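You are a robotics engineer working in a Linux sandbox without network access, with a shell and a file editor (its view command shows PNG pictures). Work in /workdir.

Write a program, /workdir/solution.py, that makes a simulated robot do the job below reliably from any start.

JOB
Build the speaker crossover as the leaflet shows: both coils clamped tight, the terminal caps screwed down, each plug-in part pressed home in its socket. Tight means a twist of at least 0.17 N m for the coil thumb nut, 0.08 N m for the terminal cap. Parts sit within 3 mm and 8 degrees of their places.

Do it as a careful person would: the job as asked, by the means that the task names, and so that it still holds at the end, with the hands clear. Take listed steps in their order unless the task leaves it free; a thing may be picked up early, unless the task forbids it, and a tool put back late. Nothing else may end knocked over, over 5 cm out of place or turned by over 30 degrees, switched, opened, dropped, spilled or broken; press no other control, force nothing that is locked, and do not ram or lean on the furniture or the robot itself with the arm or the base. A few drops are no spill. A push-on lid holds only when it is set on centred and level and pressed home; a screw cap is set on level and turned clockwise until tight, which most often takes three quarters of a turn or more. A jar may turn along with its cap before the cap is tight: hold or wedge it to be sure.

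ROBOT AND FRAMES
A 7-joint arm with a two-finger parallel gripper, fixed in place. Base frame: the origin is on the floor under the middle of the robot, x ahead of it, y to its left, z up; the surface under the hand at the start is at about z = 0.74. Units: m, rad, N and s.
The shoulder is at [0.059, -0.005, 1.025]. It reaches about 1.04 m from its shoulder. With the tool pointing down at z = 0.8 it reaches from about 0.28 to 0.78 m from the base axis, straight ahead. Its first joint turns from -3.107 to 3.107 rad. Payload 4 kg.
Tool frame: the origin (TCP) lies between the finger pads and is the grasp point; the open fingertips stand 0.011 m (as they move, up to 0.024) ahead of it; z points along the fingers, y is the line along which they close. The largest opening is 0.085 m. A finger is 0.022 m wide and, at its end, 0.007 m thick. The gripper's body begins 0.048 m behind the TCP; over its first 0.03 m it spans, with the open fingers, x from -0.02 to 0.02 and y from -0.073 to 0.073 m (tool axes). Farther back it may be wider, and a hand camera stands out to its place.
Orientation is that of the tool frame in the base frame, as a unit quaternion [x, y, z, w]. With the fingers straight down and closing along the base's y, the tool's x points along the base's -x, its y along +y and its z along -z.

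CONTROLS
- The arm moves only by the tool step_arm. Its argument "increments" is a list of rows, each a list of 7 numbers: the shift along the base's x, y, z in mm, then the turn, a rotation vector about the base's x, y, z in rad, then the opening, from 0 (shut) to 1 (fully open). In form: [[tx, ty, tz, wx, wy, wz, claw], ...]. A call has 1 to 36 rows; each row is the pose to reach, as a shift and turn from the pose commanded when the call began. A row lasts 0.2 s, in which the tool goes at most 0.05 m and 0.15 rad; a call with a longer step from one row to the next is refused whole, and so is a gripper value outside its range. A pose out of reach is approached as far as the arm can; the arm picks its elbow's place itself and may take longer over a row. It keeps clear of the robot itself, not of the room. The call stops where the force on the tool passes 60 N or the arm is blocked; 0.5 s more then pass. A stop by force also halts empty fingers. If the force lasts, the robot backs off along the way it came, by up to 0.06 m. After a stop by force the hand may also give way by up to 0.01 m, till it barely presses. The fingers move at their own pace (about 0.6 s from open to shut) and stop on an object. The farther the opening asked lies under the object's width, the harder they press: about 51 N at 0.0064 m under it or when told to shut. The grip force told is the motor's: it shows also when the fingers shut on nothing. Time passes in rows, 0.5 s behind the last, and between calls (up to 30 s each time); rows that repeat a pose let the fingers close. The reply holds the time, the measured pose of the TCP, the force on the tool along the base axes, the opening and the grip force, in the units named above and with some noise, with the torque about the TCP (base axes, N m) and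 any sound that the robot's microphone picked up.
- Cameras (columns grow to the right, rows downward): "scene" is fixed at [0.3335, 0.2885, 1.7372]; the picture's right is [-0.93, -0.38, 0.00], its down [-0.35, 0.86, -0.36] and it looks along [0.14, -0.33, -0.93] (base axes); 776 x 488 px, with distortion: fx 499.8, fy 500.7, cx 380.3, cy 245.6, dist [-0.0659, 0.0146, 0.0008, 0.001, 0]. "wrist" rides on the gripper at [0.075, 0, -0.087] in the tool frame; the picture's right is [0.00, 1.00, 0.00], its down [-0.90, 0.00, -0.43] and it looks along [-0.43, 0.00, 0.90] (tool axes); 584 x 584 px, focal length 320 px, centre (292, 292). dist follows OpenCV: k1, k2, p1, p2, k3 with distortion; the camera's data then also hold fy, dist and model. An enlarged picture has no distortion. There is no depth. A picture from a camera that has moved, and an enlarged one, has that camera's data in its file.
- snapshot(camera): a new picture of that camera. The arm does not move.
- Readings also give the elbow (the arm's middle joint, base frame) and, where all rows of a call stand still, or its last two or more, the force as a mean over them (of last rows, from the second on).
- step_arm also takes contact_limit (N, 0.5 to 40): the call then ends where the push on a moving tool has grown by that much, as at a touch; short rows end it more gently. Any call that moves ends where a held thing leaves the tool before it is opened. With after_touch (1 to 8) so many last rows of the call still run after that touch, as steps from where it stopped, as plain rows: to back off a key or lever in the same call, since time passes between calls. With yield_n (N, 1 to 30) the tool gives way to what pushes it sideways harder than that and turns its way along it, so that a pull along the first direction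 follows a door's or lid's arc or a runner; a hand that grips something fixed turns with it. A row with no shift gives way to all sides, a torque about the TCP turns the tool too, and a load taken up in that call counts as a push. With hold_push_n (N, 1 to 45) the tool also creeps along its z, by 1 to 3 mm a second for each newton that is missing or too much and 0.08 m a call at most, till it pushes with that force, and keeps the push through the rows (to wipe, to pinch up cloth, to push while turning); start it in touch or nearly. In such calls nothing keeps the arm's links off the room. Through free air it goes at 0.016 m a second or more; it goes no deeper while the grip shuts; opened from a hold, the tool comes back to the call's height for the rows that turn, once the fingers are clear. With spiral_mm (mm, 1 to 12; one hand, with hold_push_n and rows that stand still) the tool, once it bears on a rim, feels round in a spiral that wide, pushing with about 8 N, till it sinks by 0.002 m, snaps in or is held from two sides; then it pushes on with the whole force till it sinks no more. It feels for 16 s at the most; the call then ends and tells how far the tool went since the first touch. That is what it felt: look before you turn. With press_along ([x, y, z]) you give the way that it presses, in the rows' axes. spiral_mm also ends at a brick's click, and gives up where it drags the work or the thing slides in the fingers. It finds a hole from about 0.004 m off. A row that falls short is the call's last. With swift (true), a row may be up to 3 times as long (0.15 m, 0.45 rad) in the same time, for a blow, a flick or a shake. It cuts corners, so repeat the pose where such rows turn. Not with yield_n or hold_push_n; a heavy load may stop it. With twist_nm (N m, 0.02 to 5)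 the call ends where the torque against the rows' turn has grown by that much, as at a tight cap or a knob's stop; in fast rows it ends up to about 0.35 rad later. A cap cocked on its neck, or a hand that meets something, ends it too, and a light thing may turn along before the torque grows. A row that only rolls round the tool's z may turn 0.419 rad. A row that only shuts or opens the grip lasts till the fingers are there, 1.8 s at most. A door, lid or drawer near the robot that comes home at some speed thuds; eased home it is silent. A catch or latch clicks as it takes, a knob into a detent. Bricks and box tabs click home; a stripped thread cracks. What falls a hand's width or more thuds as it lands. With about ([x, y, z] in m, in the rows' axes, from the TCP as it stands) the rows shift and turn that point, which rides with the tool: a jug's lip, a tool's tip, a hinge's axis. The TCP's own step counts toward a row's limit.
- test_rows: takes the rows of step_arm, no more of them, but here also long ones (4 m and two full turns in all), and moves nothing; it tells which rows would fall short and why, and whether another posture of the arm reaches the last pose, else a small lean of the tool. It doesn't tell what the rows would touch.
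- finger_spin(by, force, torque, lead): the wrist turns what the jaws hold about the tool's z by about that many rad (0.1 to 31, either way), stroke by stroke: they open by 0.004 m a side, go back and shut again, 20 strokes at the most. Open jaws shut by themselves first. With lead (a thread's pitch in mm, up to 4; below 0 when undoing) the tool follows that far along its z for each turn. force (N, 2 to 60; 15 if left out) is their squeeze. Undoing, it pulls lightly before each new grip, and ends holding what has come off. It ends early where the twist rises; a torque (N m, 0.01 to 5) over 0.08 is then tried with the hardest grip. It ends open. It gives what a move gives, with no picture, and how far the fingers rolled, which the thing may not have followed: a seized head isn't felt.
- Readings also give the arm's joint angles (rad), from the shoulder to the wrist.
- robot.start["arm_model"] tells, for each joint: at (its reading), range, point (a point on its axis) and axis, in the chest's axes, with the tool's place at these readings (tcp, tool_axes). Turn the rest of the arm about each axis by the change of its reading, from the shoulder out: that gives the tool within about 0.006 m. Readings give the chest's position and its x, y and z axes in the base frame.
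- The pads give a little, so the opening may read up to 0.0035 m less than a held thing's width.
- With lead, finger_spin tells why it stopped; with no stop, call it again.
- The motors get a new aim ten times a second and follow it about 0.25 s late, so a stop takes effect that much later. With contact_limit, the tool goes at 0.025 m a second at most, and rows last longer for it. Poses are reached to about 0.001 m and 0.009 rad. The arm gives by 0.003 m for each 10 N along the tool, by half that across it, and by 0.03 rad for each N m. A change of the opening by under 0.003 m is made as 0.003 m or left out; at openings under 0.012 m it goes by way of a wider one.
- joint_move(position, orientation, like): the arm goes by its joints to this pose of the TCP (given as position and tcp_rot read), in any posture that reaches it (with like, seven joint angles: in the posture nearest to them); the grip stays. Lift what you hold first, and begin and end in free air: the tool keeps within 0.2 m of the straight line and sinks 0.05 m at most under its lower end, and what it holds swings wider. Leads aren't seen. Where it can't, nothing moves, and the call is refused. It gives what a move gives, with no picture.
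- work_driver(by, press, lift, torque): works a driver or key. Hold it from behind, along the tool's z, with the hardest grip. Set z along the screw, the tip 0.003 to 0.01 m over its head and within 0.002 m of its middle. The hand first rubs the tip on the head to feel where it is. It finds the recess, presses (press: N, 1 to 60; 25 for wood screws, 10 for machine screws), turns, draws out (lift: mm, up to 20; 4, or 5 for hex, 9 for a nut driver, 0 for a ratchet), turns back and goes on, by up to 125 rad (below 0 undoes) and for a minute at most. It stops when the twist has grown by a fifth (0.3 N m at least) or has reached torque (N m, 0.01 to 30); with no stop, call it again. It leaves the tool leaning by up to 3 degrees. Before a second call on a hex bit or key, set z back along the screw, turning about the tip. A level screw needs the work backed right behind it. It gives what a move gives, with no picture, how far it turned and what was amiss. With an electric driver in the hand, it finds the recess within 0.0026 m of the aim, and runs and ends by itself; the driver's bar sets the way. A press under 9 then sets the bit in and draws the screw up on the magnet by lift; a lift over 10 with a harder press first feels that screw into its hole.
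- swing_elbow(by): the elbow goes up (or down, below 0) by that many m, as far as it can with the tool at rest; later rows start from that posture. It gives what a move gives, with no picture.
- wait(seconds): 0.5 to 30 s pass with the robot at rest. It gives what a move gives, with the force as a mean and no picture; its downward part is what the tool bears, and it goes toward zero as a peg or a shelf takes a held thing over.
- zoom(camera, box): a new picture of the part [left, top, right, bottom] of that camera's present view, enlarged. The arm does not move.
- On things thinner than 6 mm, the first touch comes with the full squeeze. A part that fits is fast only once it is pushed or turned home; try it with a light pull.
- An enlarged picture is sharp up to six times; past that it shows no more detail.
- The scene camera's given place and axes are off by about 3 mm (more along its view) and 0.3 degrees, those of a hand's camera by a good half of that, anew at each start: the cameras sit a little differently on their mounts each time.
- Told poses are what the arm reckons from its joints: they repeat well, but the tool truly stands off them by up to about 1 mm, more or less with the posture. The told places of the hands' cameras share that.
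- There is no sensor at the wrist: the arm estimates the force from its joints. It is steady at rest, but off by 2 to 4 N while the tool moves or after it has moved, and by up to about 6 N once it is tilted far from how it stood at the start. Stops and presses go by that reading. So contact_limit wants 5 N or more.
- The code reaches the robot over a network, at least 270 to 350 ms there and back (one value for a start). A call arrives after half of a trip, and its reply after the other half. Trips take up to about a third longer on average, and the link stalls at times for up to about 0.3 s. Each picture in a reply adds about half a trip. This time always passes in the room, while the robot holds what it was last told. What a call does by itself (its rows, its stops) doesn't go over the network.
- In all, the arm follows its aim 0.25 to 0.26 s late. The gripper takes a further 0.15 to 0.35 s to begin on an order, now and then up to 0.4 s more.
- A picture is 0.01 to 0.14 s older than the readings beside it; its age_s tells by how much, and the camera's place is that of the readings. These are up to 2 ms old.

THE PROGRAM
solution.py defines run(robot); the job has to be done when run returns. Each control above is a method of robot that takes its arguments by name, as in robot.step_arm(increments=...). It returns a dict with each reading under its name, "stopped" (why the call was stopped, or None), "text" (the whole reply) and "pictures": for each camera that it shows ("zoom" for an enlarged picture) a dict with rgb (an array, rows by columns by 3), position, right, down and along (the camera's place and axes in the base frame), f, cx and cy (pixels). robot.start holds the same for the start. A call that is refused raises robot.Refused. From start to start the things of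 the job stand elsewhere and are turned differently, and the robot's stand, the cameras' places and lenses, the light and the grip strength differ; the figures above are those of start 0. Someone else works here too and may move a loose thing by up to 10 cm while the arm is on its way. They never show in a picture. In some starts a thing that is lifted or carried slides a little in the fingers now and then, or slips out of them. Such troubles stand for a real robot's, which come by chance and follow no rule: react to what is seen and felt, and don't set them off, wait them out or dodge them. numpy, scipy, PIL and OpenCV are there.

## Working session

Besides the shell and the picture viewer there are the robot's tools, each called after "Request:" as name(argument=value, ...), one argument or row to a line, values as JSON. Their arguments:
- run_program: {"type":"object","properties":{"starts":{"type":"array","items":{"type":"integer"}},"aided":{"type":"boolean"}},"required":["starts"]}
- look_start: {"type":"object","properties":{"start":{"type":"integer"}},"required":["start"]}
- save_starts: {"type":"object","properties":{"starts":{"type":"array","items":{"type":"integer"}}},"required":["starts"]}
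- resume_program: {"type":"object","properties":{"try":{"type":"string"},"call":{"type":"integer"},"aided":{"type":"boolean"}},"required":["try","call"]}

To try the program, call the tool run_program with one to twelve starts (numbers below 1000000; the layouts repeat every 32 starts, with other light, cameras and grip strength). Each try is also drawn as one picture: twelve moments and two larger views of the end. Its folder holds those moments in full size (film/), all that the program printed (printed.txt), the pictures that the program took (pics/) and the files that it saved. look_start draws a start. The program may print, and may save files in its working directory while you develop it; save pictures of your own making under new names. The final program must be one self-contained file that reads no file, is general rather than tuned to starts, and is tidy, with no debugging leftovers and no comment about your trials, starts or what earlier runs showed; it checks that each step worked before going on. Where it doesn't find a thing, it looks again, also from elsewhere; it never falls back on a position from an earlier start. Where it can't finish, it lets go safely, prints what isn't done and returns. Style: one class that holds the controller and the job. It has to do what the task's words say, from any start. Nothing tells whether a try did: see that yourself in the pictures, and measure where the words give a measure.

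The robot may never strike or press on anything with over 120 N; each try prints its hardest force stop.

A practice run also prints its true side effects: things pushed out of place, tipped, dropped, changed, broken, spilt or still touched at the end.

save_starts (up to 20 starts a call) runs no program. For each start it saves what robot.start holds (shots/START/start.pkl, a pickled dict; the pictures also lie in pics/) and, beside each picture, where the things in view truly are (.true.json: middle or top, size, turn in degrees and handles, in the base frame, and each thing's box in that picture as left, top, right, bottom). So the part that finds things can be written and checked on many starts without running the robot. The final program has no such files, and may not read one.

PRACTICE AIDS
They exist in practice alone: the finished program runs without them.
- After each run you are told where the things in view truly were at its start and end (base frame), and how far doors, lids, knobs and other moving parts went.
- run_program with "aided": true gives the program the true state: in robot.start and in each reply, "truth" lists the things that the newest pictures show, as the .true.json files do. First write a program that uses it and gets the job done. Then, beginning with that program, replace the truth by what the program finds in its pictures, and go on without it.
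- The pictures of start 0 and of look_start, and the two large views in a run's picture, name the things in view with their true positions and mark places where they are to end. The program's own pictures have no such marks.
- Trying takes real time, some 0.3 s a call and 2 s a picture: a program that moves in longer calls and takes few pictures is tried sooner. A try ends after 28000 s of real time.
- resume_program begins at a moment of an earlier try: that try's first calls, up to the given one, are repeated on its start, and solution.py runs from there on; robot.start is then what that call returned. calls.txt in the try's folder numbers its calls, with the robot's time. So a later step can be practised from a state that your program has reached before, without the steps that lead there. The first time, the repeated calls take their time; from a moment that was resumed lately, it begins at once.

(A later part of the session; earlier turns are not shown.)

```bash
cd /workdir && cat src/c_plan.py; cat dev_wrap.py; cat lg.sh
```

```text
# ---------------------------------------------------------------- room for the hand

Solid = namedtuple('Solid', 'pose half rounding')
MOST_LEAN = 61


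def block(rectangle, top):
    left, right, front, back = rectangle
    return Solid(shift((left + right) / 2, (front + back) / 2, top - 100), ((right - left) / 2, (back - front) / 2, 100), 0)


def pillar(x, y, radius, top):
    return Solid(shift(x, y, top - 100), (radius, radius, 100), radius)


# The cloth to the left of the mat; the leads and the amplifier to its right.
SURROUNDINGS = [block((-900, -420, -300, 400), 45), block((420, 900, -300, 400), 10), block((395, 900, 235, 700), 150)]


def body_of(spec, part, margin=0.0):
    half = np.array(spec.size) / 2 + margin
    return Solid(part, half, half[0] * spec.round)


def pins_of(spec, part):
    return Solid(part @ shift(z=-(spec.size[2] + PIN_LENGTH) / 2), (spec.pitch / 2 + 1, 1, PIN_LENGTH / 2), 0)


def seat_of(spec):
    """The part's pose in its place."""
    return shift(*spec.place) @ shift(z=spec.size[2] / 2)


@cache
def fixtures():
    """The table, the mat, the foam strips and the board with its studs, posts and sockets."""
    solids = [block((-900, 900, -900, 900), 0), block(MAT, MAT_TOP), block(BOARD, BOARD_TOP)]
    solids += [block(strip, FOAM_TOP) for strip in FOAMS]
    solids += [pillar(*place, 3, top) for place, top in (STUD_TOPS | POST_TOPS).items()]
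    solids += [pillar(*place, 8.5, POST_SEAT) for place in POST_TOPS]
    for spec in KIT:
        if spec.pitch:
            (x, y, _), (half_x, half_y, _) = spec.place, np.array(spec.size) / 2 + 1
            solids.append(block((x - half_x, x + half_x, y - half_y, y + half_y), SOCKET_TOP))
    return solids


def distance(solid, points):
    """How far the points lie outside the solid; below 0 inside it."""
    local = np.abs(carry(inv(solid.pose), points)) - solid.half
    x, y, z = local[..., 0] + solid.rounding, local[..., 1] + solid.rounding, local[..., 2]
    side = np.hypot(np.maximum(x, 0), np.maximum(y, 0)) + np.minimum(np.maximum(x, y), 0) - solid.rounding
    return np.hypot(np.maximum(side, 0), np.maximum(z, 0)) + np.minimum(np.maximum(side, z), 0)


def finger_tip(width):
    """How far the fingertips stand ahead of the TCP at this opening."""
    return np.sqrt(57.1 ** 2 - (width / 2 - 4.9) ** 2) - 32.5


@cache
def hand_points(width):
    """Balls (x, y, z, radius) in the tool frame that outline the hand; the bulky pieces have a margin."""
    tip, pad = finger_tip(width), width / 2
    half = [(x, pad + y, tip, 0) for x in (-11, -5.5, 0, 5.5, 11) for y in (0, 7)]
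    half += [(x, pad + y, tip - z, 0) for x in (-11, 11) for y in (0, 7) for z in (6, 13, 22, 36)]
    half += [(x, pad + 13, tip - z, 0) for x in (-7.5, 0, 7.5) for z in (6, 14, 24)]
    half += [(x, pad + y, tip - z, 2) for x in (-10, 10) for y, z in ((17, 36), (27, 42), (35, 48))]
    half += [(x, y, -48, 2) for x in (-20, 20) for y in (0, 25, 50, min(pad + 40, 73))]
    half += [(87, 13, -83, 3), (101, 13, -108, 3), (65, 13, -92, 3), (-53, 14, -82, 2), (-53, 14, -122, 2),
             (-36, 14, -82, 2), (85, 48, -145, 4), (85, 48, -170, 4), (85, 0, -158, 8), (35, 48, -158, 8)]
    axis = [(0, 0, -z, radius) for z, radius in ((115, 42), (150, 50), (200, 52), (255, 55), (310, 62))]
    return np.array(half + [(x, -y, z, radius) for x, y, z, radius in half] + axis, float)


def clearance(tools, width, solids):
    """For each tool pose, the least gap between the hand and the solids, up to 30."""
    tools, balls = np.asarray(tools), hand_points(width)
    points = np.einsum('nij,pj->npi', tools[:, :3, :3], balls[:, :3]) + tools[:, None, :3, 3]
    middles = points.mean(0)
    margins = np.linalg.norm(points - middles, axis=2).max(0) + balls[:, 3] + 30
    gaps = np.full(len(tools), 30.0)
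    for solid in solids:
        near = distance(solid, middles) < margins
        if near.any():
            gaps = np.minimum(gaps, (distance(solid, points[:, near]) - balls[near, 3]).min(1))
    return gaps


def arm_strain(tool, shoulder):
    """How awkward a pose is for the arm with its elbow up: 0 is easy, over 1 is out of reach."""
    upper_arm, forearm, hand = 420.8, 314.3, 309.5
    span = tool[:3, 3] - hand * tool[:3, 2] - shoulder
    length = np.linalg.norm(span)
    stretch = max((length - 660) / 58, (300 - length) / 50, 0)
    if stretch > 1:
        return stretch
    ahead = span / length
    up = np.array([0, 0, 1]) - ahead * ahead[2]
    along = (upper_arm ** 2 - forearm ** 2 + length ** 2) / (2 * length)
    elbow = ahead * along + up / np.linalg.norm(up) * np.sqrt(upper_arm ** 2 - along ** 2)
    bend = np.degrees(np.arccos(np.clip((span - elbow) @ tool[:3, 2] / forearm, -1, 1)))
    return max(stretch, (bend - 98) / 15)


def between(start, goal, stride, extra_turn=0):
    """Poses in small steps up to the goal; the yaw goes the short way round, plus the extra turn."""
    (lean, yaw), (last_lean, last_yaw) = lean_and_yaw(start), lean_and_yaw(goal)
    swing, way = wrap(last_yaw - yaw) + extra_turn, goal[:3, 3] - start[:3, 3]
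    angle = np.hypot(np.radians(swing), np.linalg.norm(last_lean - lean))
    angle += 0.3 * min(abs(np.radians(swing)), np.linalg.norm(last_lean - lean))
    count = int(max(np.linalg.norm(way) / stride, angle / 0.14)) + 1
    return [tool_pose(start[:3, 3] + way * share, yaw + swing * share, lean + (last_lean - lean) * share)
            for share in np.arange(1, count + 1) / count]


def lean_of(tool):
    return np.degrees(np.arccos(np.clip(-tool[2, 2], -1, 1)))


def backed_off(tool, length):
    """The tool drawn back upwards, in the plane between its pads."""
    way = np.array([0, 0, 1]) - tool[:3, 1] * tool[2, 1]
    return shift(*way * length / np.linalg.norm(way)) @ tool


# ---------------------------------------------------------------- ways to hold a part

# tools: poses of the tool in the part's frame, all turned alike; costs: how slight or lopsided each hold is.
Holds = namedtuple('Holds', 'tools costs width pitch')


@cache
def holds_of(spec):
    length, thickness, height = spec.size
    sides = [(range(0, 360, 15), length, 0)] if spec.round else [((90, 270), length, thickness), ((0, 180), thickness, length)]
    tips, rim, found = np.mgrid[-14:15:2, 0:1, -8:17].reshape(3, -1).T + (0, 0, 0.5), 2.5 if spec.round else 1.5, []
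    for yaws, width, breadth in sides:
        face = np.mgrid[-0.47:0.47:17j, 0:1, -0.47:0.47:17j].reshape(3, -1).T * (breadth, 0, height)
        for pitch in range(-180, 180, 5):
            turned = turn('y', pitch) @ DOWN
            points = face @ turned[:3, :3]
            covered = (np.abs(points[:, 0] - tips[:, :1]) < 11 - rim) & (points[:, 2] < tips[:, 2:] - rim)
            extent = covered.mean(1) * height if spec.round else np.sqrt(covered.mean(1) * height * breadth)
            middles = covered @ points / np.maximum(covered.sum(1, keepdims=True), 1)
            costs = ramp(-extent, -11, -3) + np.linalg.norm(middles, axis=1) / 30 + np.abs(middles - tips)[:, 0] / 20
            usable = (extent > 3.4) & (tips[:, 2] - (hull(spec)[0] @ turned[:3, 2]).min() < 34)
            tools = np.repeat(turned[None], usable.sum(), 0)
            tools[:, :3, 3] = carry(turned, tips[usable] - (0, 0, finger_tip(width)))
            found += [Holds(turn('z', yaw) @ tools, costs[usable], width, pitch) for yaw in yaws]
    return found


def pinches_of(spec, part):
    """Rough grips from all sides, by whatever faces, corners or pins stand out: (tool pose, width, cost)."""
    points = carry(part, np.vstack(hull(spec)))
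    lowest = max(points[:, 2].min(), ground(*part[:2, 3]))
    for yaw, pitch, aside in product(range(0, 360, 10), (0, 15, -15, 30, -30), (0, 3, -3, 6, -6)):
        tips = shift(*part[:2, 3], lowest + 1.5 + 11 * abs(np.sin(np.radians(pitch))))
        tips = tips @ turn('z', yaw) @ shift(x=aside) @ turn('y', pitch) @ DOWN
        x, y, z = carry(inv(tips), points).T
        x, y = (values[(np.abs(x) < 11.5) & (z < 0)] for values in (x, y))
        if len(y) > 5:
            low, high = y.min(), y.max()
            first, second = x[y < low + 1.2].mean(), x[y > high - 1.2].mean()
            tool = tips @ shift(y=(low + high) / 2, z=-finger_tip(high - low))
            yield tool, round(high - low), abs(first - second) / 6 + abs(first + second) / 30 + abs(pitch) / 40


@cache
def rests_of(spec):
    """The ways a part can be set down: which of its directions then points down, and a cost for what is left to do."""
    around = [np.array([np.sin(angle), np.cos(angle), 0]) for angle in np.radians(np.arange(0, 360, 5 if spec.round else 180))]
    up = np.array([0, 0, 1.0])
    if spec.pitch:
        return [(down, 0.8 * down[0] ** 2) for down in around] + [(up, 6)]
    return [(-up, 0), (up, 0 if spec.kind == 'disc' else 12)] + [(down, 6) for down in around]


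def best_rest(spec, tool):
    """For a tool pose in the part's frame: the cost of the best way to set the part down, and its direction down."""
    downs, costs = map(np.array, zip(*rests_of(spec)))
    leans = np.arccos(np.clip(downs @ tool[:3, 2], -1, 1))
    costs = costs + leans ** 2 + 2 * np.abs(downs @ tool[:3, 1]) + 100 * (leans > np.radians(MOST_LEAN))
    return costs.min(), downs[costs.argmin()]


def resting(spec, down):
    """The part's pose on the mat's level with this direction down, over the origin."""
    rotation, _ = Rotation.align_vectors([(0, 0, -1)], [down])
    depth = np.hypot(*down[:2]) * spec.size[1] / 2 + abs(down[2]) * spec.size[2] / 2
    return pose((0, 0, MAT_TOP + depth), rotation.as_rotvec())


def seats_of(spec):
    """All poses in which the part sits right in its place."""
    return seat_of(spec) @ spins('z', (0, 180) if spec.pitch else range(0, 360, 30))


# ================= DEV ONLY
import pickle, time as _time
ONLY = None
#ONLY#
_log = open('log.txt', 'w'); _data = []; _job = [None]
def log(*a):
    j = _job[0]; print(f"{j.reading['time']:6.1f}" if j else '', *a, file=_log); _log.flush()
def _f(v, n=1): return '[' + ' '.join(f'{x:.{n}f}' for x in np.ravel(v)) + ']'
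def _T(T): return f'{_f(T[:3,3])} z{_f(T[:3,2],2)} x{_f(T[:3,0],2)}'
def _pack(v): return (cv2.imencode('.jpg', v.rgb, [cv2.IMWRITE_JPEG_QUALITY, 97])[1], v.matrix, v.eye)
def _truth(j, r, spec, near):
    best = min(((np.linalg.norm(carry(inv(j.frame), np.array(t['centre']) * 1000) - near), i, t) for i, t in enumerate(r.get('truth', [])) if 'size' in t and max(t['size']) < .06), default=None)
    return None if best is None else dict(best[2], P=carry(inv(j.frame), np.array(best[2]['centre']) * 1000))
class _Proxy:
    def __init__(s, robot): s.r = robot; s.start = robot.start; s.Refused = robot.Refused; s.n = 0; s.last = {}
    def __getattr__(s, name):
        def call(**k):
            s.n += 1
            try: r = getattr(s.r, name)(**k)
            except s.Refused as e:
                log('   REFUSED', name, str(e)[:200]); raise
            j = _job[0]
            if name in ('zoom', 'snapshot'): s.last = r
            elif name == 'test_rows':
                if 'would fall short' in r: log('   short', r['text'][:160].replace('\n', ' '))
            else:
                j.reading = r; o = {a: b for a, b in k.items() if a not in ('increments', 'position', 'orientation', 'like')}
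                if o or r['stopped'] or r.get('heard') or name != 'step_arm' or len(k.get('increments', [])) == 1:
                    extra = {a: b for a, b in r.items() if not a.startswith(('joints allow', 'stopped in')) and a not in ('time', 'position', 'tcp_rot', 'wrist_force', 'wrist_torque', 'width', 'gripper_force', 'joint angles', 'elbow', 'chest position', 'chest axes', 'stopped', 'text', 'pictures', 'truth', 'mean force')}
                    log(f'   #{s.n}', name[:6], *o.values(), _f(j.hand[:3, 3]), 'F' + _f(r['wrist_force'], 0), f"w{r['width']*1000:.1f} g{r['gripper_force']:.0f}", (r['stopped'] or '').replace('the force on the tool changed by as much as was asked', 'TOUCH').replace('stopped in ', '').split('; the commanded')[0][:130], extra or '')
            return r
        return call
def _wrap(name, after=None):
    f = getattr(Crossover, name)
    def g(self, *a, **k):
        log(f'#{self.robot.n}', name, a[0].name if a and isinstance(a[0], Spec) else '') if after is None else None
        r = f(self, *a, **k)
        if after: after(self, r, *a)
        return r
    setattr(Crossover, name, g)
for _n in ('survey', 'install', 'mount', 'set_down', 'free_hand', 'unwind'): _wrap(_n)
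_wrap('choose_grip', lambda j, r, spec, part, detour: log('  grip', _T(r[0]), f'lean{lean_of(r[0]):.0f} open{r[1]-r[2]} direct={r[3]} strain{arm_strain(r[0], j.shoulder):.1f}'))
_wrap('feel_top', lambda j, r, spec: log(f'  proud {r:.2f}'))
_fw = Crossover.feel_way
def _feel(self, goal, force, slowly=0):
    a = (self.hand - goal)[:3, 3]; r = _fw(self, goal, force, slowly); log('      off before', _f(a), 'after', _f((self.hand - goal)[:3, 3])); return r
Crossover.feel_way = _feel
_fl, _fh, _fp = fit_loose, fit_held, find_parts
_insurvey = [0]
def find_parts(views, wanted, white, trust):
    _insurvey[0] = 1; r = _fp(views, wanted, white, trust); _insurvey[0] = 0
    log('  found', ' '.join(str(KIT.index(s)) + _f(p[:2, 3], 0) for s, p in r.items()), 'missing', [s.name for s in wanted if s not in r])
    _data.append(dict(kind='survey', views=[_pack(v) for v in views], white=white, parts={s.name: p for s, p in r.items()}, n=_job[0].robot.n))
    return r
def fit_loose(spec, middle, views, white):
    T = _fl(spec, middle, views, white)
    if not _insurvey[0]:
        j = _job[0]; c = carry(T, (0, 0, -4 * bool(spec.pitch))); t = _truth(j, j.robot.last, spec, c)
        log('  seen', _T(T), spec.name[:9], _f(judge(spec, T, views, white), 2), 'flat' if laid_flat(spec, T) is not None else '', f"err{_f(c - t['P'])} tilt{t['tilt']}" if t else '')
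        _data.append(dict(kind='loose', spec=spec.name, views=[_pack(v) for v in views], white=white, T=T, middle=middle, truth=t, n=j.robot.n))
    return T
def fit_held(spec, expected, hand, view, white):
    T = _fh(spec, expected, hand, view, white); j = _job[0]; c = carry(T, (0, 0, -4 * bool(spec.pitch))); t = _truth(j, j.robot.last, spec, c)
    log('  held d', _f((T - expected)[:3, 3]), 'rot', _f(np.degrees(rotvec_of(T @ inv(expected)))), f"err{_f(c - t['P'])} tilt{t['tilt']}/{np.degrees(np.arccos(min(1,T[2,2]))):.0f}" if t else '')
    _data.append(dict(kind='held', spec=spec.name, views=[_pack(view)], white=white, T=T, expected=expected, hand=hand, truth=t, n=j.robot.n))
    return T
_print = print
def print(*a, **k):
    if 'file' not in k: log('!!', *a)
    _print(*a, **k)
def run(robot):
    job = _job[0] = Crossover(_Proxy(robot))
    if ONLY is not None:
        inst = job.install
        job.install = lambda spec: inst(spec) if KIT.index(spec) in ONLY else True
    try: job.build()
    finally:
        pickle.dump(dict(data=_data, frame=job.frame, err=job.camera_error), open('data.pkl', 'wb'))
#!/bin/bash
# lg.sh RUN FROM_TIME TO_TIME
awk -v a=$2 -v b=$3 '$1>=a && $1<=b' runs/$1/log.txt | grep -v "off before" | sed 's/  */ /g;s/ x\[[^]]*\]//;s/step_a //;s/-0\.00/0/g;s/0\.00/0/g;s/ strain0.0//' | cut -c1-${W:-150}
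```

```bash
cd /workdir && cat src/b_vision.py
```

```text
# ---------------------------------------------------------------- fitting parts to pictures
# A part's own frame lies in the middle of its body, z up as it is to stand, its pins along x.

Outline = namedtuple('Outline', 'points tangents normals sides radii weights pins marks')


@cache
def relief():
    """The heights of the mat, the foam and the board with its fittings, on a grid of 1 mm."""
    grid = np.dstack(np.mgrid[-400:401, -300:301, 0:1])
    tops = [(solid, solid.pose[2, 3] + solid.half[2]) for solid in fixtures()]
    return np.max([top * (distance(solid, grid + (0, 0, top - 1)) < 0) for solid, top in tops], 0)


def ground(x, y):
    """The height of what a loose part can lie on."""
    return relief()[np.clip(x + 400.5, 0, 800).astype(int), np.clip(y + 300.5, 0, 600).astype(int)]


@cache
def outline(spec):
    """Samples along a part's edges. An edge's normal is the sum of its two faces' normals; a cylinder's flanks
    are its axis, set off by the radius to one side as the camera sees it."""
    half, rows, up = np.array(spec.size) / 2, [], np.array([0, 0, 1.0])

    def line(start, end, count, normal, side, radius, weight=1.0, pin=False):
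        way = np.subtract(end, start)
        length = np.linalg.norm(way)
        for share in (np.arange(count) + 0.5) / count:
            rows.append((start + way * share, way / length, normal, side, radius, weight * length / count, pin, pin))

    def circle(radius, z, count, outward, upward, rounding=0.0, weight=1.0):
        for angle in np.arange(count) * 2 * np.pi / count:
            radial = np.array([np.cos(angle), np.sin(angle), 0])
            rows.append(((radius - rounding) * radial + (z - upward * rounding) * up, np.cross(up, radial),
                         outward * radial + upward * up, 0, rounding, weight * 2 * np.pi * radius / count,
                         False, not outward * upward))

    if spec.round:
        radius = half[0] - {'coil': 0.6, 'nut': 0.3, 'cap': 0.2}.get(spec.kind, 0.1)
        rounding = 1.2 if spec.kind == 'plug' else 0.7
        bottom = -half[2] + (NUT_COLLAR[1] if spec.kind == 'nut' else 0)
        circle(radius, half[2] - (2 if spec.kind == 'coil' else 0), 24, 1, 1, rounding)
        circle(half[0] if spec.kind == 'coil' else radius, bottom, 24, 1, -1, rounding)
        for side in (-1, 1):
            line((bottom + 1) * up, (half[2] - 1) * up, int(half[2] / 2) + 1, 0 * up, side, radius)
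        for end in {'plug': (), 'cap': (-1,)}.get(spec.kind, (-1, 1)):
            circle(3.4, end * half[2], 10, 0, 0.99 * end, weight=2.5)
        if spec.kind == 'coil':
            circle(half[0] - 2, half[2], 16, 0, 0.99)
            circle(radius, 2 - half[2], 24, 0.99, 0)
        if spec.kind == 'nut':
            circle(NUT_COLLAR[0] - 0.7, -half[2], 16, 0, -0.99, weight=1.5)
    else:
        boxes = [(half, 0)]
        if spec.name == 'fuse':
            overhang, height = FUSE_LIP
            boxes = [(half - (overhang, overhang, height / 2), -height / 2), (np.append(half[:2], height / 2), half[2] - height / 2)]
        for (corner, level), (along, first, second) in product(boxes, [np.roll(np.eye(3), step, 0) for step in range(3)]):
            for normal in (first + second, first - second, second - first, -first - second):
                middle, reach = normal * (corner - 0.7) + level * up, along * (corner - 0.7)
                if normal[2] * level >= 0:
                    line(middle - reach, middle + reach, int(reach.sum() / 2.5) + 1, normal, 0, 0.7)
    for x in (-spec.pitch / 2, spec.pitch / 2) if spec.pitch else ():
        tip = np.array([x, 0, -half[2] - PIN_LENGTH])
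        for side in (-1, 1):
            line(tip + up, tip + (PIN_LENGTH - 0.5) * up, 4, 0 * up, side, 0.9, 1.4, True)
            for radial in side * np.eye(3)[:2]:
                line(tip + 0.3 * radial, tip + up + radial, 1, 0 * up, 0, 0, 2, True)
    return Outline(*(np.array(column, np.float32) for column in zip(*rows)))


def likeness(tone, colour):
    """How well each pixel has this colour, from 0 to 1."""
    return np.max([np.clip(np.minimum(tone - low, high - tone) / soft * 0.5 + 0.5, 0, 1).prod(-1)
                   for low, high, soft in np.array(COLOURS[colour], np.float32)], 0)


def edges(tone, sigma):
    """Sharp edges as (cos, sin) of twice their normal's angle, of length 1 where they stand out clearly."""
    smooth = blur(tone * np.float32([0.5, 0.5, 1]), sigma)
    across, down = cv2.Sobel(smooth, -1, 1, 0), cv2.Sobel(smooth, -1, 0, 1)
    field = np.dstack([(across ** 2 - down ** 2).sum(2), 2 * (across * down).sum(2)])
    power = np.linalg.norm(field, axis=2) + 1e-12
    slope = np.sqrt(power)
    around, noise = blur(slope, 2.5 * sigma), np.median(slope)
    return field * (np.maximum(slope - around, 0) / (around + 3 * noise) / power)[..., None]


def evidence(view, spec, middle, white, in_hand=False):
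    """The view cut down to the part's surroundings, with maps of edges and of colour steps at three scales.
    A part in the hand is seen more finely, but its colour is lost in the hand's shadow."""
    right = np.cross(view.matrix[2, :3], view.matrix[1, :3])
    here, beside = project(view, [middle, middle + right / np.linalg.norm(right)])
    scale, reach = np.linalg.norm(beside - here), 0.6 * max(spec.size) + 26
    zoom = min((7.0 if in_hand else 4.0) / scale, 1.0)
    size = int(2 * reach * scale * zoom)
    warp = np.array([[zoom, 0, size / 2 - zoom * here[0]], [0, zoom, size / 2 - zoom * here[1]], [0, 0, 1]])
    per_mm = scale * zoom
    rgb = cv2.warpAffine(blur(view.rgb.astype(np.float32), 0.4 / zoom), warp[:2], (size, size), borderMode=cv2.BORDER_REPLICATE)
    tone = tones(rgb) - white
    edge, colour = edges(tone, 0.8), likeness(blur(tone, 0.8), spec.colour) * (not in_hand)
    maps = []
    for millimetres in (2.0, 0.7, 0.4 if spec.kind in ('nut', 'cap') else 0.25):
        sigma = max(millimetres * per_mm, 0.7)
        soft = blur(colour, sigma + 0.1 * per_mm)
        step = np.dstack([cv2.Sobel(soft, -1, 1, 0), cv2.Sobel(soft, -1, 0, 1)]) * (sigma + 0.1 * per_mm) * 0.31
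        spread = blur(edge, sigma) * np.hypot(sigma, 0.8) * 1.3
        spread /= np.maximum(np.linalg.norm(spread, axis=2, keepdims=True), 1)
        maps.append(np.dstack([spread, step]).astype(np.float32))
    return View(maps, warp @ view.matrix, view.eye)


def agreement(spec, poses, views, scale):
    """For each pose, how well the part's edges and colour agree with the views: about 1 for a clear match."""
    model = outline(spec)
    rotations, total = poses[:, :3, :3].astype(np.float32), 0
    body = 1 - model.pins
    for view in views:
        eye = np.einsum('nji,nj->ni', rotations, view.eye - poses[:, :3, 3]).astype(np.float32)
        rays = model.points.T - eye[:, :, None]
        (tx, ty, tz), (rx, ry, rz) = model.tangents.T, rays.transpose(1, 0, 2)
        across = np.stack([ty * rz - tz * ry, tz * rx - tx * rz, tx * ry - ty * rx], 1)
        span = np.sqrt((across ** 2).sum(1))
        across /= span[:, None] + 1e-6
        side = np.clip(model.sides + (across * model.normals.T).sum(1), -1, 1)
        lens = (view.matrix[:, :3] @ rotations).astype(np.float32)
        pixels = lens @ (rays + across * (side * model.radii)[:, None])
        pixels = (pixels[:, :2] / pixels[:, 2:]).transpose(0, 2, 1)
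        nx, ny = (inv(view.matrix[:, :3]).T[:2].astype(np.float32) @ rotations @ across).transpose(1, 0, 2)
        length = np.hypot(nx, ny) + 1e-12
        nx, ny = nx / length, ny / length
        seen = sample(view.rgb[scale], np.ascontiguousarray(pixels))
        edge = seen[..., 0] * (nx * nx - ny * ny) + seen[..., 1] * 2 * nx * ny
        step = -side * (seen[..., 2] * nx + seen[..., 3] * ny)
        weights = model.weights * span / np.linalg.norm(eye, axis=1, keepdims=True)
        rim = (np.abs(side) >= 1) * body
        inner = (1 - rim) * body * np.clip(-(rays * model.normals.T).sum(1) / 40, 0, 1)
        if spec.pitch:
            share = np.clip((model.points[:, 2] + spec.size[2] / 2) / np.minimum(rz, -1e-3), 0, 1)
            x, y = model.points[:, 0] - share * rx, -share * ry
            if spec.round:
                covered = np.hypot(x, y) < spec.size[0] / 2
            else:
                covered = (np.abs(x) < spec.size[0] / 2) & (np.abs(y) < spec.size[1] / 2)
            inner += 2 * model.pins * ((eye[:, 2:] < -spec.size[2] / 2) | ~covered)
        total += (weights * (rim * (edge + step) + 0.5 * inner * (edge - 0.15 * model.marks))).sum(1) / (weights * rim).sum(1) / 2
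    return total / len(views)


@cache
def hull(spec):
    """Points on a part's body, and its pins' tips."""
    model = outline(spec)
    body = (model.points + model.normals * model.radii[:, None] * 0.8)[model.pins == 0]
    if spec.round:
        body = np.vstack([body] + [body[:24] * (1, 1, share) for share in (-0.5, 0, 0.5)])
    foot = -spec.size[2] / 2 - (PIN_LENGTH if spec.pitch else 0)
    return body, np.array([(-spec.pitch / 2, 0, foot), (spec.pitch / 2, 0, foot)])


def floating(spec, poses):
    """For each pose, how far the part hangs over the ground; pins may stick in it."""
    gaps = []
    for points in hull(spec):
        x, y, z = (poses[:, :3, :3] @ points.T + poses[:, :3, 3:]).transpose(1, 0, 2)
        gaps.append((z - ground(x, y)).min(1))
    return np.minimum(gaps[0], np.maximum(gaps[1], 0))


def jiggled(poses, axes, spread, random):
    """The poses, each shifted and turned about its middle by chance; `spread` is in mm and degrees along `axes`."""
    steps = random.normal(size=(len(poses), 6)) * spread * random.uniform(0.2, 1.3, (len(poses), 1))
    steps *= random.random(steps.shape) < 0.6
    poses = poses.copy()
    poses[:, :3, 3] += steps[:, :3] @ axes.T
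    poses[:, :3, :3] = Rotation.from_rotvec(np.radians(steps[:, 3:]) @ axes.T).as_matrix() @ poses[:, :3, :3]
    return poses


def spins(axis, degrees):
    poses = np.tile(np.eye(4), (len(degrees), 1, 1))
    poses[:, :3, :3] = Rotation.from_euler(axis, np.reshape(degrees, (-1, 1)), degrees=True).as_matrix()
    return poses


def climb(spec, poses, views, penalty, axes=np.eye(3), freedom=np.ones(6), flips=True):
    """The best pose near any of these, with its score: many climbers on coarse maps, ever fewer on finer ones."""
    random = np.random.default_rng(0)
    spread = np.array([1, 1, 1, 4, 4, 4]) * freedom
    for scale, keep, rounds, stride in ((0, 120, 3, 3.0), (0, 40, 3, 1.8), (1, 20, 4, 1.2), (1, 6, 4, 0.7),
                                        (2, 2, 4, 0.4), (2, 1, 4, 0.2)):
        def rate(some):
            return agreement(spec, some, views, scale) - penalty(some)

        scores = rate(poses)
        order = np.argsort(-scores)[:keep]
        poses, scores = poses[order], scores[order]
        brood = min(600 // len(poses), 120)
        for _ in range(rounds):
            young = jiggled(np.repeat(poses, brood, 0), axes, spread * stride, random)
            count = len(young)
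            if spec.round and spec.pitch:
                young = young @ spins('z', random.normal(size=count) * 40 * stride * (random.random(count) < 0.4))
            if flips and scale == 1:
                quarters = random.integers(4, size=count) * (random.random(count) < 0.3)
                young = young @ spins('y', quarters * (180 if spec.round else 90))
            rated = rate(young).reshape(-1, brood)
            best = young.reshape(-1, brood, 4, 4)[np.arange(len(poses)), rated.argmax(1)]
            better = rated.max(1) > scores
            poses[better], scores[better] = best[better], rated.max(1)[better]
    return scores[0], poses[0]


def body_tones(spec, part, views, white):
    """The tones that the views show well inside the part's outline."""
    points = carry(part, hull(spec)[0] * np.reshape([0.4, 0.6, 0.8], (3, 1, 1)))
    return np.vstack([tones(sample(blur(view.rgb, 1.0), project(view, points))) for view in views]) - white


def filling(spec, part, views, white):
    """How much of the part has its colour, in the view with the least glare."""
    return max(likeness(body_tones(spec, part, [view], white), spec.colour).mean() for view in views)


def judge(spec, part, views, white):
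    """How sure each view is to show the part in this pose: over 0.3 for a fair match."""
    scores = [agreement(spec, part[None], [evidence(view, spec, part[:3, 3], white)], 2)[0] for view in views]
    return np.array(scores) * ramp(filling(spec, part, views, white), 0.1, 0.6)


def fit_loose(spec, middle, views, white):
    """The pose of a part that lies, stands or leans somewhere near this point."""
    random, count = np.random.default_rng(0), 3000
    usual, rare = (90, [0, 180]) if spec.kind == 'plug' else (0, [90, 90, 180])
    resting = np.where(random.random(count) < 0.7, usual, random.choice(rare, count))
    poses = spins('z', random.uniform(0, 360, count)) @ spins('x', resting)
    poses = poses @ spins('z', random.uniform(0, 360, count) * (spec.round | (random.random(count) < 0.1)))
    poses = jiggled(poses, np.eye(3), np.outer(random.random(count) < 0.4, (0, 0, 0, 30, 30, 0)), random)
    poses[:, :2, 3] = middle[:2] + random.normal(size=(count, 2)) * 4
    poses[:, 2, 3] = -50
    poses[:, 2, 3] -= floating(spec, poses) - random.uniform(0, 10, count) * (random.random(count) < 0.15)

    def penalty(some):
        return 0.15 * ramp(np.abs(floating(spec, some)), 1, 12) + 0.04 * (some[:, 2, 2] < -0.6)

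    maps = [evidence(view, spec, middle, white) for view in views]
    _, part = climb(spec, poses, maps, penalty)
    if spec.kind == 'disc' and part[2, 2] < 0:
        part = part @ turn('x', 180)
    if (flat := laid_flat(spec, part)) is not None:
        slid = jiggled(np.repeat(flat[None], 30, 0), np.eye(3), (1, 1, 0, 0, 0, 2), random)
        _, part = climb(spec, slid, maps, penalty, freedom=np.array([1, 1, 0, 0, 0, 1]), flips=False)
    return part


def fit_held(spec, expected, hand, view, white):
    """The pose of a part between the pads, where it may have slid and tipped from the expected one.
    One view tells little of depth, so a level shift along the line of sight counts as unlikely."""
    random, freedom = np.random.default_rng(0), np.array([1, 0.2, 1, 0.1, 1, 0.1])
    poses = np.repeat(expected[None], 1500, 0)
    poses[1:] = jiggled(poses[1:], hand[:3, :3], freedom * (4, 2, 4, 5, 12, 5), random)
    sight = (expected[:3, 3] - view.eye) * (1, 1, 0) / np.linalg.norm(expected[:3, 3] - view.eye)

    def penalty(some):
        slid = some[:, :3, 3] - expected[:3, 3]
        tipped = np.degrees(np.linalg.norm(some[:, :3, 2] - expected[:3, 2], axis=1))
        return 0.1 * np.hypot(slid @ sight, 0.7) - 0.04 * np.exp(-(slid ** 2).sum(1) / 4) - 0.02 * np.exp(-(tipped / 3) ** 2)

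    maps = [evidence(view, spec, expected[:3, 3], white, in_hand=True)]
    return climb(spec, poses, maps, penalty, hand[:3, :3], freedom, flips=False)[1]


def laid_flat(spec, part):
    """The pose set exactly level on the ground, if the part rests in its usual way on one level; else None."""
    down = -part[2, :3]
    usual = np.array([0, 0, -1.0]) if not spec.pitch else down * (spec.round, 1, 0)
    if spec.name == 'fuse':
        usual[2] = -FUSE_LIP[0] / (spec.size[2] - FUSE_LIP[1])
    usual = usual / max(np.linalg.norm(usual), 1e-9)
    if down @ usual < np.cos(np.radians(7 if spec.pitch else 10)):
        return None
    flat = part @ pose(rotvec=np.cross(usual, down))
    body, pins = hull(spec)
    x, y, z = carry(flat, np.vstack([body * 0.88, pins * (0.9 if spec.pitch else 0)])).T
    level = ground(*flat[:2, 3])
    height = level + (body @ usual).max() + 0.15
    if (ground(x, y) > np.maximum(level, z + 1)).any() or abs(flat[2, 3] - height) > 3.5:
        return None
    return placed(flat, (*flat[:2, 3], height))


# ---------------------------------------------------------------- searching the table

Sighting = namedtuple('Sighting', 'score spec part light')


def kinds_of(specs):
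    """One of each set of parts that look the same."""
    return list({(spec.size, spec.colour): spec for spec in specs}.values())


def spot_parts(view, specs, white):
    """For each spec, the places in this view where a closed outline of its size holds its colour: (score, x, y, z)."""
    corners = unproject(view, [(0, 0), (0, 584), (584, 0), (584, 584)], 16)[:, :2]
    low, high = np.maximum(corners.min(0), (-470, -275)), np.minimum(corners.max(0), (470, 330))
    xs, ys = np.arange(low[0], high[0]), np.arange(low[1], high[1])
    if min(len(xs), len(ys)) < 30:
        return [[] for _ in specs]
    rgb = top_view(view._replace(rgb=blur(view.rgb, 0.7)), xs, ys, 16)
    valid = cv2.erode((rgb.sum(2) > 0).astype(np.float32), np.ones((7, 7)))
    tone = tones(rgb) - white
    edge = edges(tone, 0.8) * valid[..., None]
    angles = np.arange(16) * np.pi / 8
    facing = [ramp(blur(edge @ np.float32([np.cos(2 * angle), np.sin(2 * angle)]), 0.8), 0, 0.15) for angle in angles[:8]]
    facing = [np.pad(cv2.dilate(strength, np.ones((2, 2))), 45) for strength in facing] * 2
    tone, valid = blur(tone, 0.8)[::2, ::2], valid[::2, ::2]

    def outlined(angle, strength, radius):
        row, column = 45 + round(radius * np.sin(angle)), 45 + round(radius * np.cos(angle))
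        return strength[row:row + len(ys):2, column:column + len(xs):2]

    def mean_between(image, inner, outer):
        radii = np.hypot(*np.mgrid[-48:49:2, -48:49:2])
        kernel = ((radii >= inner) & (radii <= outer)).astype(np.float32)
        return cv2.filter2D(image, -1, kernel / kernel.sum())

    def raised(x, y):
        return unproject(view, project(view, (x, y, 16)), 31 if inside(BOARD, x, y) else 16)

    found = []
    for spec in specs:
        inner, outer = min(spec.size[0], max(spec.size[1:])) / 2, np.linalg.norm(spec.size) / 2
        closed = np.mean([np.max([outlined(angle, strength, radius) for radius in np.arange(inner - 3, outer + 1, 2)], 0)
                          for angle, strength in zip(angles, facing)], 0)
        colour = likeness(tone, spec.colour) * valid
        within, beyond = mean_between(colour, 0, inner - 1), mean_between(colour, inner + 5, outer + 6)
        score = blur(closed ** 2 * (0.15 + within) * (1 - 0.7 * beyond), 0.8)
        peaks = np.argwhere((score == cv2.dilate(score, np.ones((11, 11)))) & (score > 0.15))
        found.append([(score[row, column], *raised(xs[2 * column], ys[2 * row])) for row, column in peaks])
    return found


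def find_parts(views, wanted, white, trust):
    """The poses of the wanted parts, by spec; each thing on the table counts as one part only.
    `trust` weighs a sighting of a spec at a point."""
    kinds = kinds_of(wanted)
    spots = [sum(lists, []) for lists in zip(*(spot_parts(view, kinds, white) for view in views))]
    sightings = []
    for spec, found in zip(kinds, spots):
        tried = []
        for score, *point in sorted(found, reverse=True):
            point = np.array(point)
            if score < 0.25 or len(tried) > 12:
                break
            near = [view for view in views if np.abs(project(view, point) - 292).max() < 292 - max(spec.size)]
            if near and trust(spec, point) and all(np.linalg.norm(point - other) > 14 for other in tried):
                tried.append(point)
                near = sorted(near, key=lambda view: np.linalg.norm(view.eye - point))[:3]
                part = fit_loose(spec, point, near, white)
                score = np.sqrt(score) * judge(spec, part, near, white).mean() * trust(spec, part[:3, 3])
                sightings.append(Sighting(score, spec, part, np.median(body_tones(spec, part, near, white)[..., 2])))
    things = []
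    for sighting in sorted(sightings, key=lambda sighting: -sighting.score):
        same = [thing for thing in things if distance(body_of(thing[0].spec, thing[0].part), sighting.part[:3, 3]) < 3]
        if same:
            same[0].append(sighting)
        elif sighting.score > 0.1:
            things.append([sighting])

    def fitting(spec, thing):
        return next((sighting for sighting in thing if sighting.spec.size == spec.size
                     and (sighting.spec.colour == spec.colour or spec.kind == 'plug')), Sighting(0, spec, None, 0))

    table = [[fitting(spec, thing) for thing in things] for spec in wanted]
    scores = np.reshape([[sighting.score for sighting in row] for row in table], (len(wanted), -1))
    chosen = {wanted[row]: table[row][column] for row, column in zip(*linear_sum_assignment(scores, maximize=True))
              if scores[row, column] > 0.1}
    bright, dull = (spec for spec in KIT if spec.name.endswith('resistor'))
    if bright in wanted:
        resistors = sorted((chosen.pop(spec) for spec in (bright, dull) if spec in chosen), key=lambda sighting: sighting.light)
        chosen |= zip([bright] if len(resistors) == 1 and resistors[0].light > 0.3 else [dull, bright], resistors)
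    return {spec: sighting.part for spec, sighting in chosen.items()}


def find_white(views):
    """The tones of the grey mat, against which all colours are told."""
    xs, ys = np.arange(-340.0, -130, 4), np.arange(-215.0, 100, 4)
    pixels = np.vstack([top_view(view, xs, ys, MAT_TOP).reshape(-1, 3) for view in views])
    return np.median(tones(pixels[pixels.sum(1) > 0]), 0)


def find_leaflet(views, white):
    """The pose of the middle of the leaflet's front edge, by where the white paper meets the table."""
    xs, ys = np.arange(-480.0, 480, 2), np.arange(60.0, 400, 2)
    paper, count = 0, 0
    for view in views:
        rgb = top_view(view, xs, ys, 0)
        valid = rgb.sum(2) > 0
        red, blue, light = np.moveaxis(tones(rgb) - white, -1, 0)
        paper, count = paper + valid * (red - blue < 0.35) * ramp(light, -0.35, -0.1) * (red > -0.1), count + valid
    paper = np.where(count > 0, paper / np.maximum(count, 1), 0.3).astype(np.float32)
    paper[inside(BORDER, *np.meshgrid(xs, ys))] = 0
    template = np.zeros((17, 231), np.float32)
    template[:8, 10:-10], template[8:], template[8:, 10:-10] = -1, -1, 1
    options = []
    for yaw in np.arange(-25, 25.1, 1):
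        warp = cv2.getRotationMatrix2D((len(xs) / 2, len(ys) / 3), yaw, 1)
        response = cv2.filter2D(cv2.warpAffine(paper, warp, paper.shape[::-1]), -1, template, borderType=cv2.BORDER_CONSTANT)
        _, best, _, pixel = cv2.minMaxLoc(response)
        column, row = cv2.invertAffineTransform(warp) @ (*pixel, 1)
        options.append((best / (9 * 211), xs[0] + 2 * column, ys[0] + 2 * row - 1, yaw))
    score, x, y, yaw = max(options)
    return score, shift(x, y) @ turn('z', yaw)
```

```bash
cd /workdir && ls runs; cat dd.py; ls start0/pics; ls /tmp/*.py /tmp/*.pkl; nproc
```

```text
002_start0
003_start0
004_start0
005_start0
006_start0
007_start0
008_start0
010_start0
011_start0
012_start0
013_start0
014_start0
015_start0
015_start11
015_start13
015_start3
015_start8
015_start9
016_start15
016_start18
016_start21
016_start3
016_start4
016_start7
016_start8
017_start0
017_start4
018_start0
018_start4
019_start0
019_start18
020_start0
020_start11
020_start15
020_start3
020_start7
020_start9
021_start3
021_start9
022_start0
022_start3
022_start9
"""offline access to a dev run's data.pkl"""
import sys,glob,pickle,time,re
import numpy as np,cv2
exec(''.join(open(f'/workdir/src/{f}.py').read() for f in ('a_base','b_vision','c_plan','d_arm','e_job')))
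import devdata as _d
save,mosaic,overlay=_d.save,_d.mosaic,_d.overlay
np.set_printoptions(precision=1,suppress=True,linewidth=200)
SPEC={s.name:s for s in KIT}
def rec(run,kind=None):
    d=pickle.load(open(f'/workdir/runs/{run}/data.pkl','rb'))['data']
    out=[]
    for r in d:
        if kind in (None,r['kind']):
            r['views']=[View(cv2.imdecode(v[0],1),v[1],v[2]) for v in r['views']];r['run']=run
            if 'spec' in r: r['spec']=SPEC[r['spec']]
            out.append(r)
    return out
000_scene.json
000_scene.png
000_wrist.json
000_wrist.png
/tmp/a1.py
/tmp/a2.py
/tmp/b1.py
/tmp/ba.pkl
/tmp/ba.py
/tmp/ba2.pkl
/tmp/ba2.py
/tmp/ba3.py
/tmp/cl.pkl
/tmp/fits.pkl
/tmp/g.py
/tmp/h1.py
/tmp/h2.py
/tmp/h2b.py
/tmp/h3.py
/tmp/held.pkl
/tmp/layouts.pkl
/tmp/o.py
/tmp/r1.py
/tmp/sv.pkl
/tmp/t1.py
/tmp/t10.py
/tmp/t11.py
/tmp/t12.py
/tmp/t13.py
/tmp/t14.py
/tmp/t15.py
/tmp/t16.py
/tmp/t17.py
/tmp/t18.py
/tmp/t19.py
/tmp/t2.py
/tmp/t20.py
/tmp/t3.py
/tmp/t4.py
/tmp/t5.py
/tmp/t6.py
/tmp/t7.py
/tmp/t8.py
/tmp/t9.py
/tmp/v.py
/tmp/v1.py
/tmp/v2.py
2
```

View /workdir/start0/pics/000_scene.png

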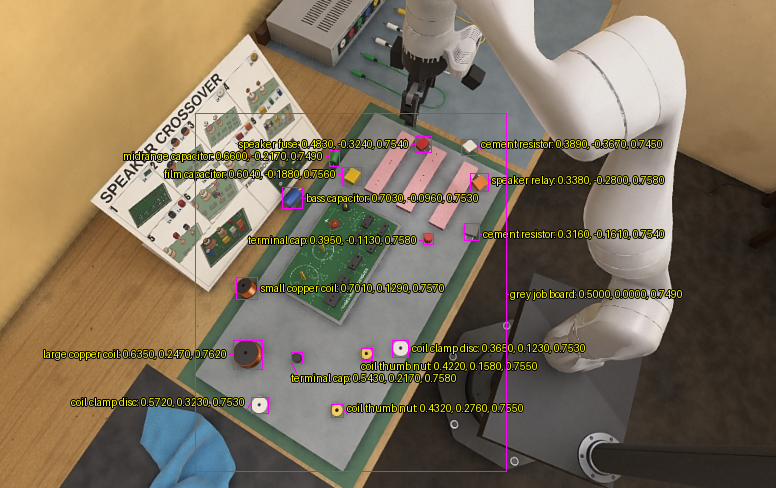

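```bash
cd /workdir && for r in 020_start0 020_start7 020_start9 020_start11 020_start15 020_start3; do echo == $r; grep -h '!!' runs/$r/log.txt | cut -c1-100 | head -30; tail -1 runs/$r/log.txt | cut -c1-60; done
```

```text
== 020_start0
 186.7 !! small coil: the arm was stopped on its way
 281.8 !! small coil: the arm was stopped on its way
 750.4 !! small coil's thumb nut: it stands -4.9 mm off its height
 878.8 !! small coil's thumb nut: it stands -5.3 mm off its height
1033.3 !! small coil's thumb nut: it stands -4.3 mm off its height
1163.1 !! small coil's thumb nut: it stands -5.1 mm off its height
1292.9 !! small coil's thumb nut: it stands -4.7 mm off its height
1450.3 !! small coil's thumb nut: it stands -5.2 mm off its height
1577.4 !! small coil's thumb nut: it stands -4.9 mm off its height
1741.3 !! small coil's thumb nut: it cannot be turned the right way
1850.7 !! small coil's thumb nut: it cannot be turned the right way
1958.3 !! small coil's thumb nut: it cannot be turned the right way
1961.8 !! Not done: small coil's thumb nut, red terminal cap, black terminal cap, white resistor, gr
1961.8 !! Not done: small coil's thumb nut, red terminal cap
== 020_start7
 329.2 !! large coil's thumb nut: the fingers met something
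 343.6 !! large coil's thumb nut: the fingers met something
 410.8 !! large coil's thumb nut: it stands -4.8 mm off its height
 546.0 !! large coil's thumb nut: it stands -4.9 mm off its height
 678.7 !! large coil's thumb nut: it stands -5.6 mm off its height
 835.7 !! large coil's thumb nut: it stands -4.7 mm off its height
 996.5 !! large coil's thumb nut: it stands -5.6 mm off its height
1180.5 !! large coil's thumb nut: it cannot be turned the right way
1284.7 !! large coil's thumb nut: it cannot be turned the right way
1392.8 !! large coil's thumb nut: it cannot be turned the right way
1396.3 !! Not done: large coil's thumb nut, small coil's thumb nut, red terminal cap, black terminal
1396.3 !! Not done: large coil's thumb nut, small coil's thu
== 020_start9
 108.2 !! large coil: the fingers met something
 124.9 !! large coil: the fingers met something
 141.9 !! large coil: the fingers met something
 161.6 !! large coil: the fingers met something
 209.2 !! large coil: the fingers met something
 248.4 !! large coil: the fingers met something
 263.5 !! large coil: the fingers met something
 279.1 !! large coil: the fingers met something
 323.0 !! large coil: the fingers met something
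 413.4 !! small coil: the fingers met something
 890.8 !! small coil's thumb nut: it cannot be turned the right way
1009.8 !! small coil's thumb nut: it cannot be turned the right way
1134.1 !! small coil's thumb nut: it cannot be turned the right way
1248.8 !! small coil's thumb nut: it cannot be turned the right way
1367.0 !! small coil's thumb nut: it cannot be turned the right way
1492.8 !! small coil's thumb nut: it cannot be turned the right way
2328.8 !! fuse: it stands -5.1 mm off its height
2475.2 !! fuse: it stands -4.6 mm off its height
2618.6 !! fuse: it slipped out of the fingers
2763.4 !! fuse: it stands -5.2 mm off its height
2915.2 !! fuse: it stands -5.2 mm off its height
3044.0 !! fuse: it slipped out of the fingers
3177.9 !! fuse: it stands -5.4 mm off its height
3236.1 !! fuse: it is not where it was seen
3296.0 !! fuse: it is not where it was seen
3437.2 !! fuse: it slipped out of the fingers
3441.2 !! Not done: fuse, film capacitor, midrange capacitor, bass capacitor
3441.2 !! Not done: fuse, film capacitor, midrange capacitor
== 020_start11
 144.3 !! large coil: it slipped out of the fingers
 272.3 !! small coil: it slipped out of the fingers
 576.3 !! large coil's thumb nut: it stands -4.9 mm off its height
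 656.3 !! large coil's thumb nut: the arm was stopped on its way
 813.1 !! large coil's thumb nut: it stands -4.9 mm off its height
 971.9 !! large coil's thumb nut: it stands -5.0 mm off its height
1144.8 !! large coil's thumb nut: it cannot be turned the right way
1193.3 !! large coil's thumb nut: the arm was stopped on its way
1876.6 !! red terminal cap: the fingers missed it
1890.8 !! red terminal cap: the fingers met something
1911.1 !! red terminal cap: the fingers missed it
1933.0 !! red terminal cap: the fingers met something
1952.4 !! red terminal cap: the fingers missed it
1969.3 !! red terminal cap: the fingers met something
1985.7 !! red terminal cap: the fingers met something
2005.1 !! red terminal cap: the fingers missed it
2021.0 !! red terminal cap: the fingers met something
2039.8 !! red terminal cap: the fingers missed it
2044.0 !! Not done: red terminal cap, black terminal cap, white resistor, grey resistor, relay, fuse
2044.0 !! Not done: red terminal cap, black terminal cap, wh
== 020_start15
 134.8 !! large coil: the fingers met something
 151.7 !! large coil: the fingers met something
 372.0 !! large coil's thumb nut: it stands -4.8 mm off its height
1056.2 !! black terminal cap: the fingers missed it
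1076.8 !! black terminal cap: the fingers missed it
1096.7 !! black terminal cap: the fingers missed it
1105.4 !! black terminal cap: it is not where it was seen
1378.0 !! white resistor: it stands 6.9 mm off its height
1697.0 !! fuse: it is not where it was seen
1753.1 !! fuse: it is not where it was seen
1799.5 !! fuse: it was not found
1863.7 !! fuse: it is not where it was seen
1908.5 !! fuse: it was not found
1957.9 !! fuse: it was not found
2018.9 !! fuse: it is not where it was seen
2065.7 !! fuse: it was not found
2117.8 !! fuse: it was not found
2168.2 !! fuse: it was not found
2177.0 !! Not done: fuse, film capacitor, midrange capacitor, bass capacitor
2177.0 !! Not done: fuse, film capacitor, midrange capacitor
== 020_start3
 205.3 !! large coil: it cannot be turned the right way
 241.6 !! large coil: the fingers met something
 306.9 !! large coil: the fingers met something
 424.5 !! small coil: the fingers met something
 488.9 !! small coil: the fingers met something
 503.9 !! small coil: the fingers met something
 726.4 !! large coil's thumb nut: it stands -4.9 mm off its height
 847.8 !! large coil's thumb nut: it stands -5.9 mm off its height
 998.8 !! large coil's thumb nut: it stands -4.9 mm off its height
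1165.4 !! large coil's thumb nut: it cannot be turned the right way
1271.9 !! large coil's thumb nut: it cannot be turned the right way
1519.5 !! small coil's thumb nut: the fingers met something
1631.8 !! small coil's thumb nut: it cannot be turned the right way
1737.7 !! small coil's thumb nut: it cannot be turned the right way
1850.6 !! small coil's thumb nut: it cannot be turned the right way
1962.7 !! small coil's thumb nut: it cannot be turned the right way
2071.9 !! small coil's thumb nut: it cannot be turned the right way
2882.1 !! fuse: it stands -5.8 mm off its height
2921.1 !! fuse: it was not found
2967.3 !! fuse: it was not found
3031.3 !! fuse: it is not where it was seen
3086.8 !! fuse: it is not where it was seen
3129.3 !! fuse: it was not found
3178.8 !! fuse: it was not found
3238.4 !! fuse: it is not where it was seen
3279.4 !! fuse: it was not found
3326.9 !! fuse: it was not found
3336.7 !! Not done: fuse, film capacitor, midrange capacitor, bass capacitor
3336.7 !! Not done: fuse, film capacitor, midrange capacitor
```

```bash
cd /workdir && ./lg.sh 020_start0 20 330 | head -120
```

```text
 64.1 found 0[-263 45] 1[-155 126] 2[-330 -28] 3[-103 -206] 4[-264 -159] 5[-146 -154] 6[126 -144] 7[-221 -42] 8[378 -118] 9[189 -215] 10[298 -181] 11[
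 103.7 seen [-262.9 45.4 22.1] z[0 0 1.00] [0.46 0.50] flat err[0.6 0.5 0.6] tilt0
 103.7 grip [-262.9 45.4 33.2] z[0 0 -1.00] lean0 open14 direct=True
 112.5 #57 10 [-261.4 45.6 32.5] F[2 -0 2] w66.0 g0 
 114.6 #58 [-261.7 45.1 33.3] F[1 -1 1] w52.4 g50 
 116.1 #59 mount large coil
 119.0 held d [-0.6 -0.8 0.2] rot [-0.4 0.2 -3.1] sc0.50/0.18 err[-0.9 -0.7 2.3] tilt0/0
 121.3 #63 [-79.4 33.9 95.0] F[1 -1 -1] w52.4 g49 
 122.4 #64 [-78.7 33.3 91.9] F[2 -2 -1] w52.4 g50 
 123.5 #65 [-78.6 33.2 91.1] F[1 -2 -1] w52.4 g50 
 126.9 #66 8 [-79.6 33.8 45.4] F[-0 1 3] w52.4 g49 
 129.2 #67 [-79.3 33.5 45.4] F[1 0 -1] w56.4 g0 
 135.3 #71 7 [-87.8 17.8 70.6] F[2 -1 1] w0.0 g41 row 6: TOUCH 
 135.3 proud -0.79
 136.5 #72 install small coil
 143.6 seen [-154.9 125.9 17.3] z[-0.03 0.37 0.93] [0.51 0.50] err[0.8 -0.6 0.7] tilt19
 143.6 grip [-155.2 126.8 36.7] z[0.01 0.05 -1.00] lean3 open14 direct=False
 153.7 #81 10 [-155.4 126.6 36.2] F[2 -0 0] w52.0 g0 
 156.0 #82 [-155.2 126.7 37.2] F[1 0 2] w38.0 g44 
 157.4 #83 set_down small coil
 163.1 #86 7 [-215.9 73.8 39.5] F[0 -2 1] w38.0 g45 row 8: TOUCH 
 164.6 #87 [-215.9 73.7 39.4] F[0 -2 0] w50.0 g0 
 172.5 seen [-217.1 81.0 20.1] z[0 0 1.00] [0.35 0.46] flat err[0.8 0.5 0.6] tilt0
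 172.5 grip [-217.1 81.0 36.5] z[0 0 -1.00] lean0 open14 direct=True
 180.5 #97 10 [-217.5 81.4 36.3] F[1 -0 0] w52.0 g0 
 182.7 #98 [-217.7 81.5 36.5] F[2 0 0] w38.4 g50 
 184.1 #99 mount small coil
 186.7 #101 [-11.0 33.4 133.1] F[1 0 1] w31.2 g0 row 8: the held thing left the tool 
 186.7 !! small coil: the arm was stopped on its way
 186.7 #101 free_hand small coil
 187.8 #102 [-10.8 33.5 137.6] F[2 -1 -0] w31.2 g0 
 187.8 #102 survey 
 230.6 found 1[-96 181] 2[-103 -206] 3[-330 -28] 4[-264 -160] 5[-146 -154] 6[126 -144] 7[-221 -42] 8[378 -118] 9[189 -215] 10[298 -181] 11[325 -23] 12
 264.9 seen [-96.0 180.2 11.2] z[0 0 1.00] [0.41 0.40] flat err[-0.6 -0.1 0.6] tilt0
 264.9 grip [-96.3 172.2 28.5] z[0 0 -1.00] lean0 open14 direct=True strain0.4
 277.1 #147 10 [-97.3 172.4 28.5] F[1 -1 0] w51.6 g0 
 278.5 #148 [-97.2 172.3 28.7] F[1 -1 0] w37.6 g40 
 280.0 #149 mount small coil
 281.8 #151 [-78.8 140.8 135.5] F[2 1 -0] w32.0 g0 row 3: the held thing left the tool 
 281.8 !! small coil: the arm was stopped on its way
 281.8 #151 free_hand small coil
 282.9 #152 [-78.9 141.4 140.9] F[2 1 0] w32.0 g0 
 282.9 #152 survey 
 328.3 found 1[-99 165] 2[-330 -28] 3[-103 -206] 4[-264 -160] 5[-146 -154] 6[126 -144] 7[-221 -42] 8[378 -118] 9[189 -215] 10[298 -181] 11[325 -23] 12
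```

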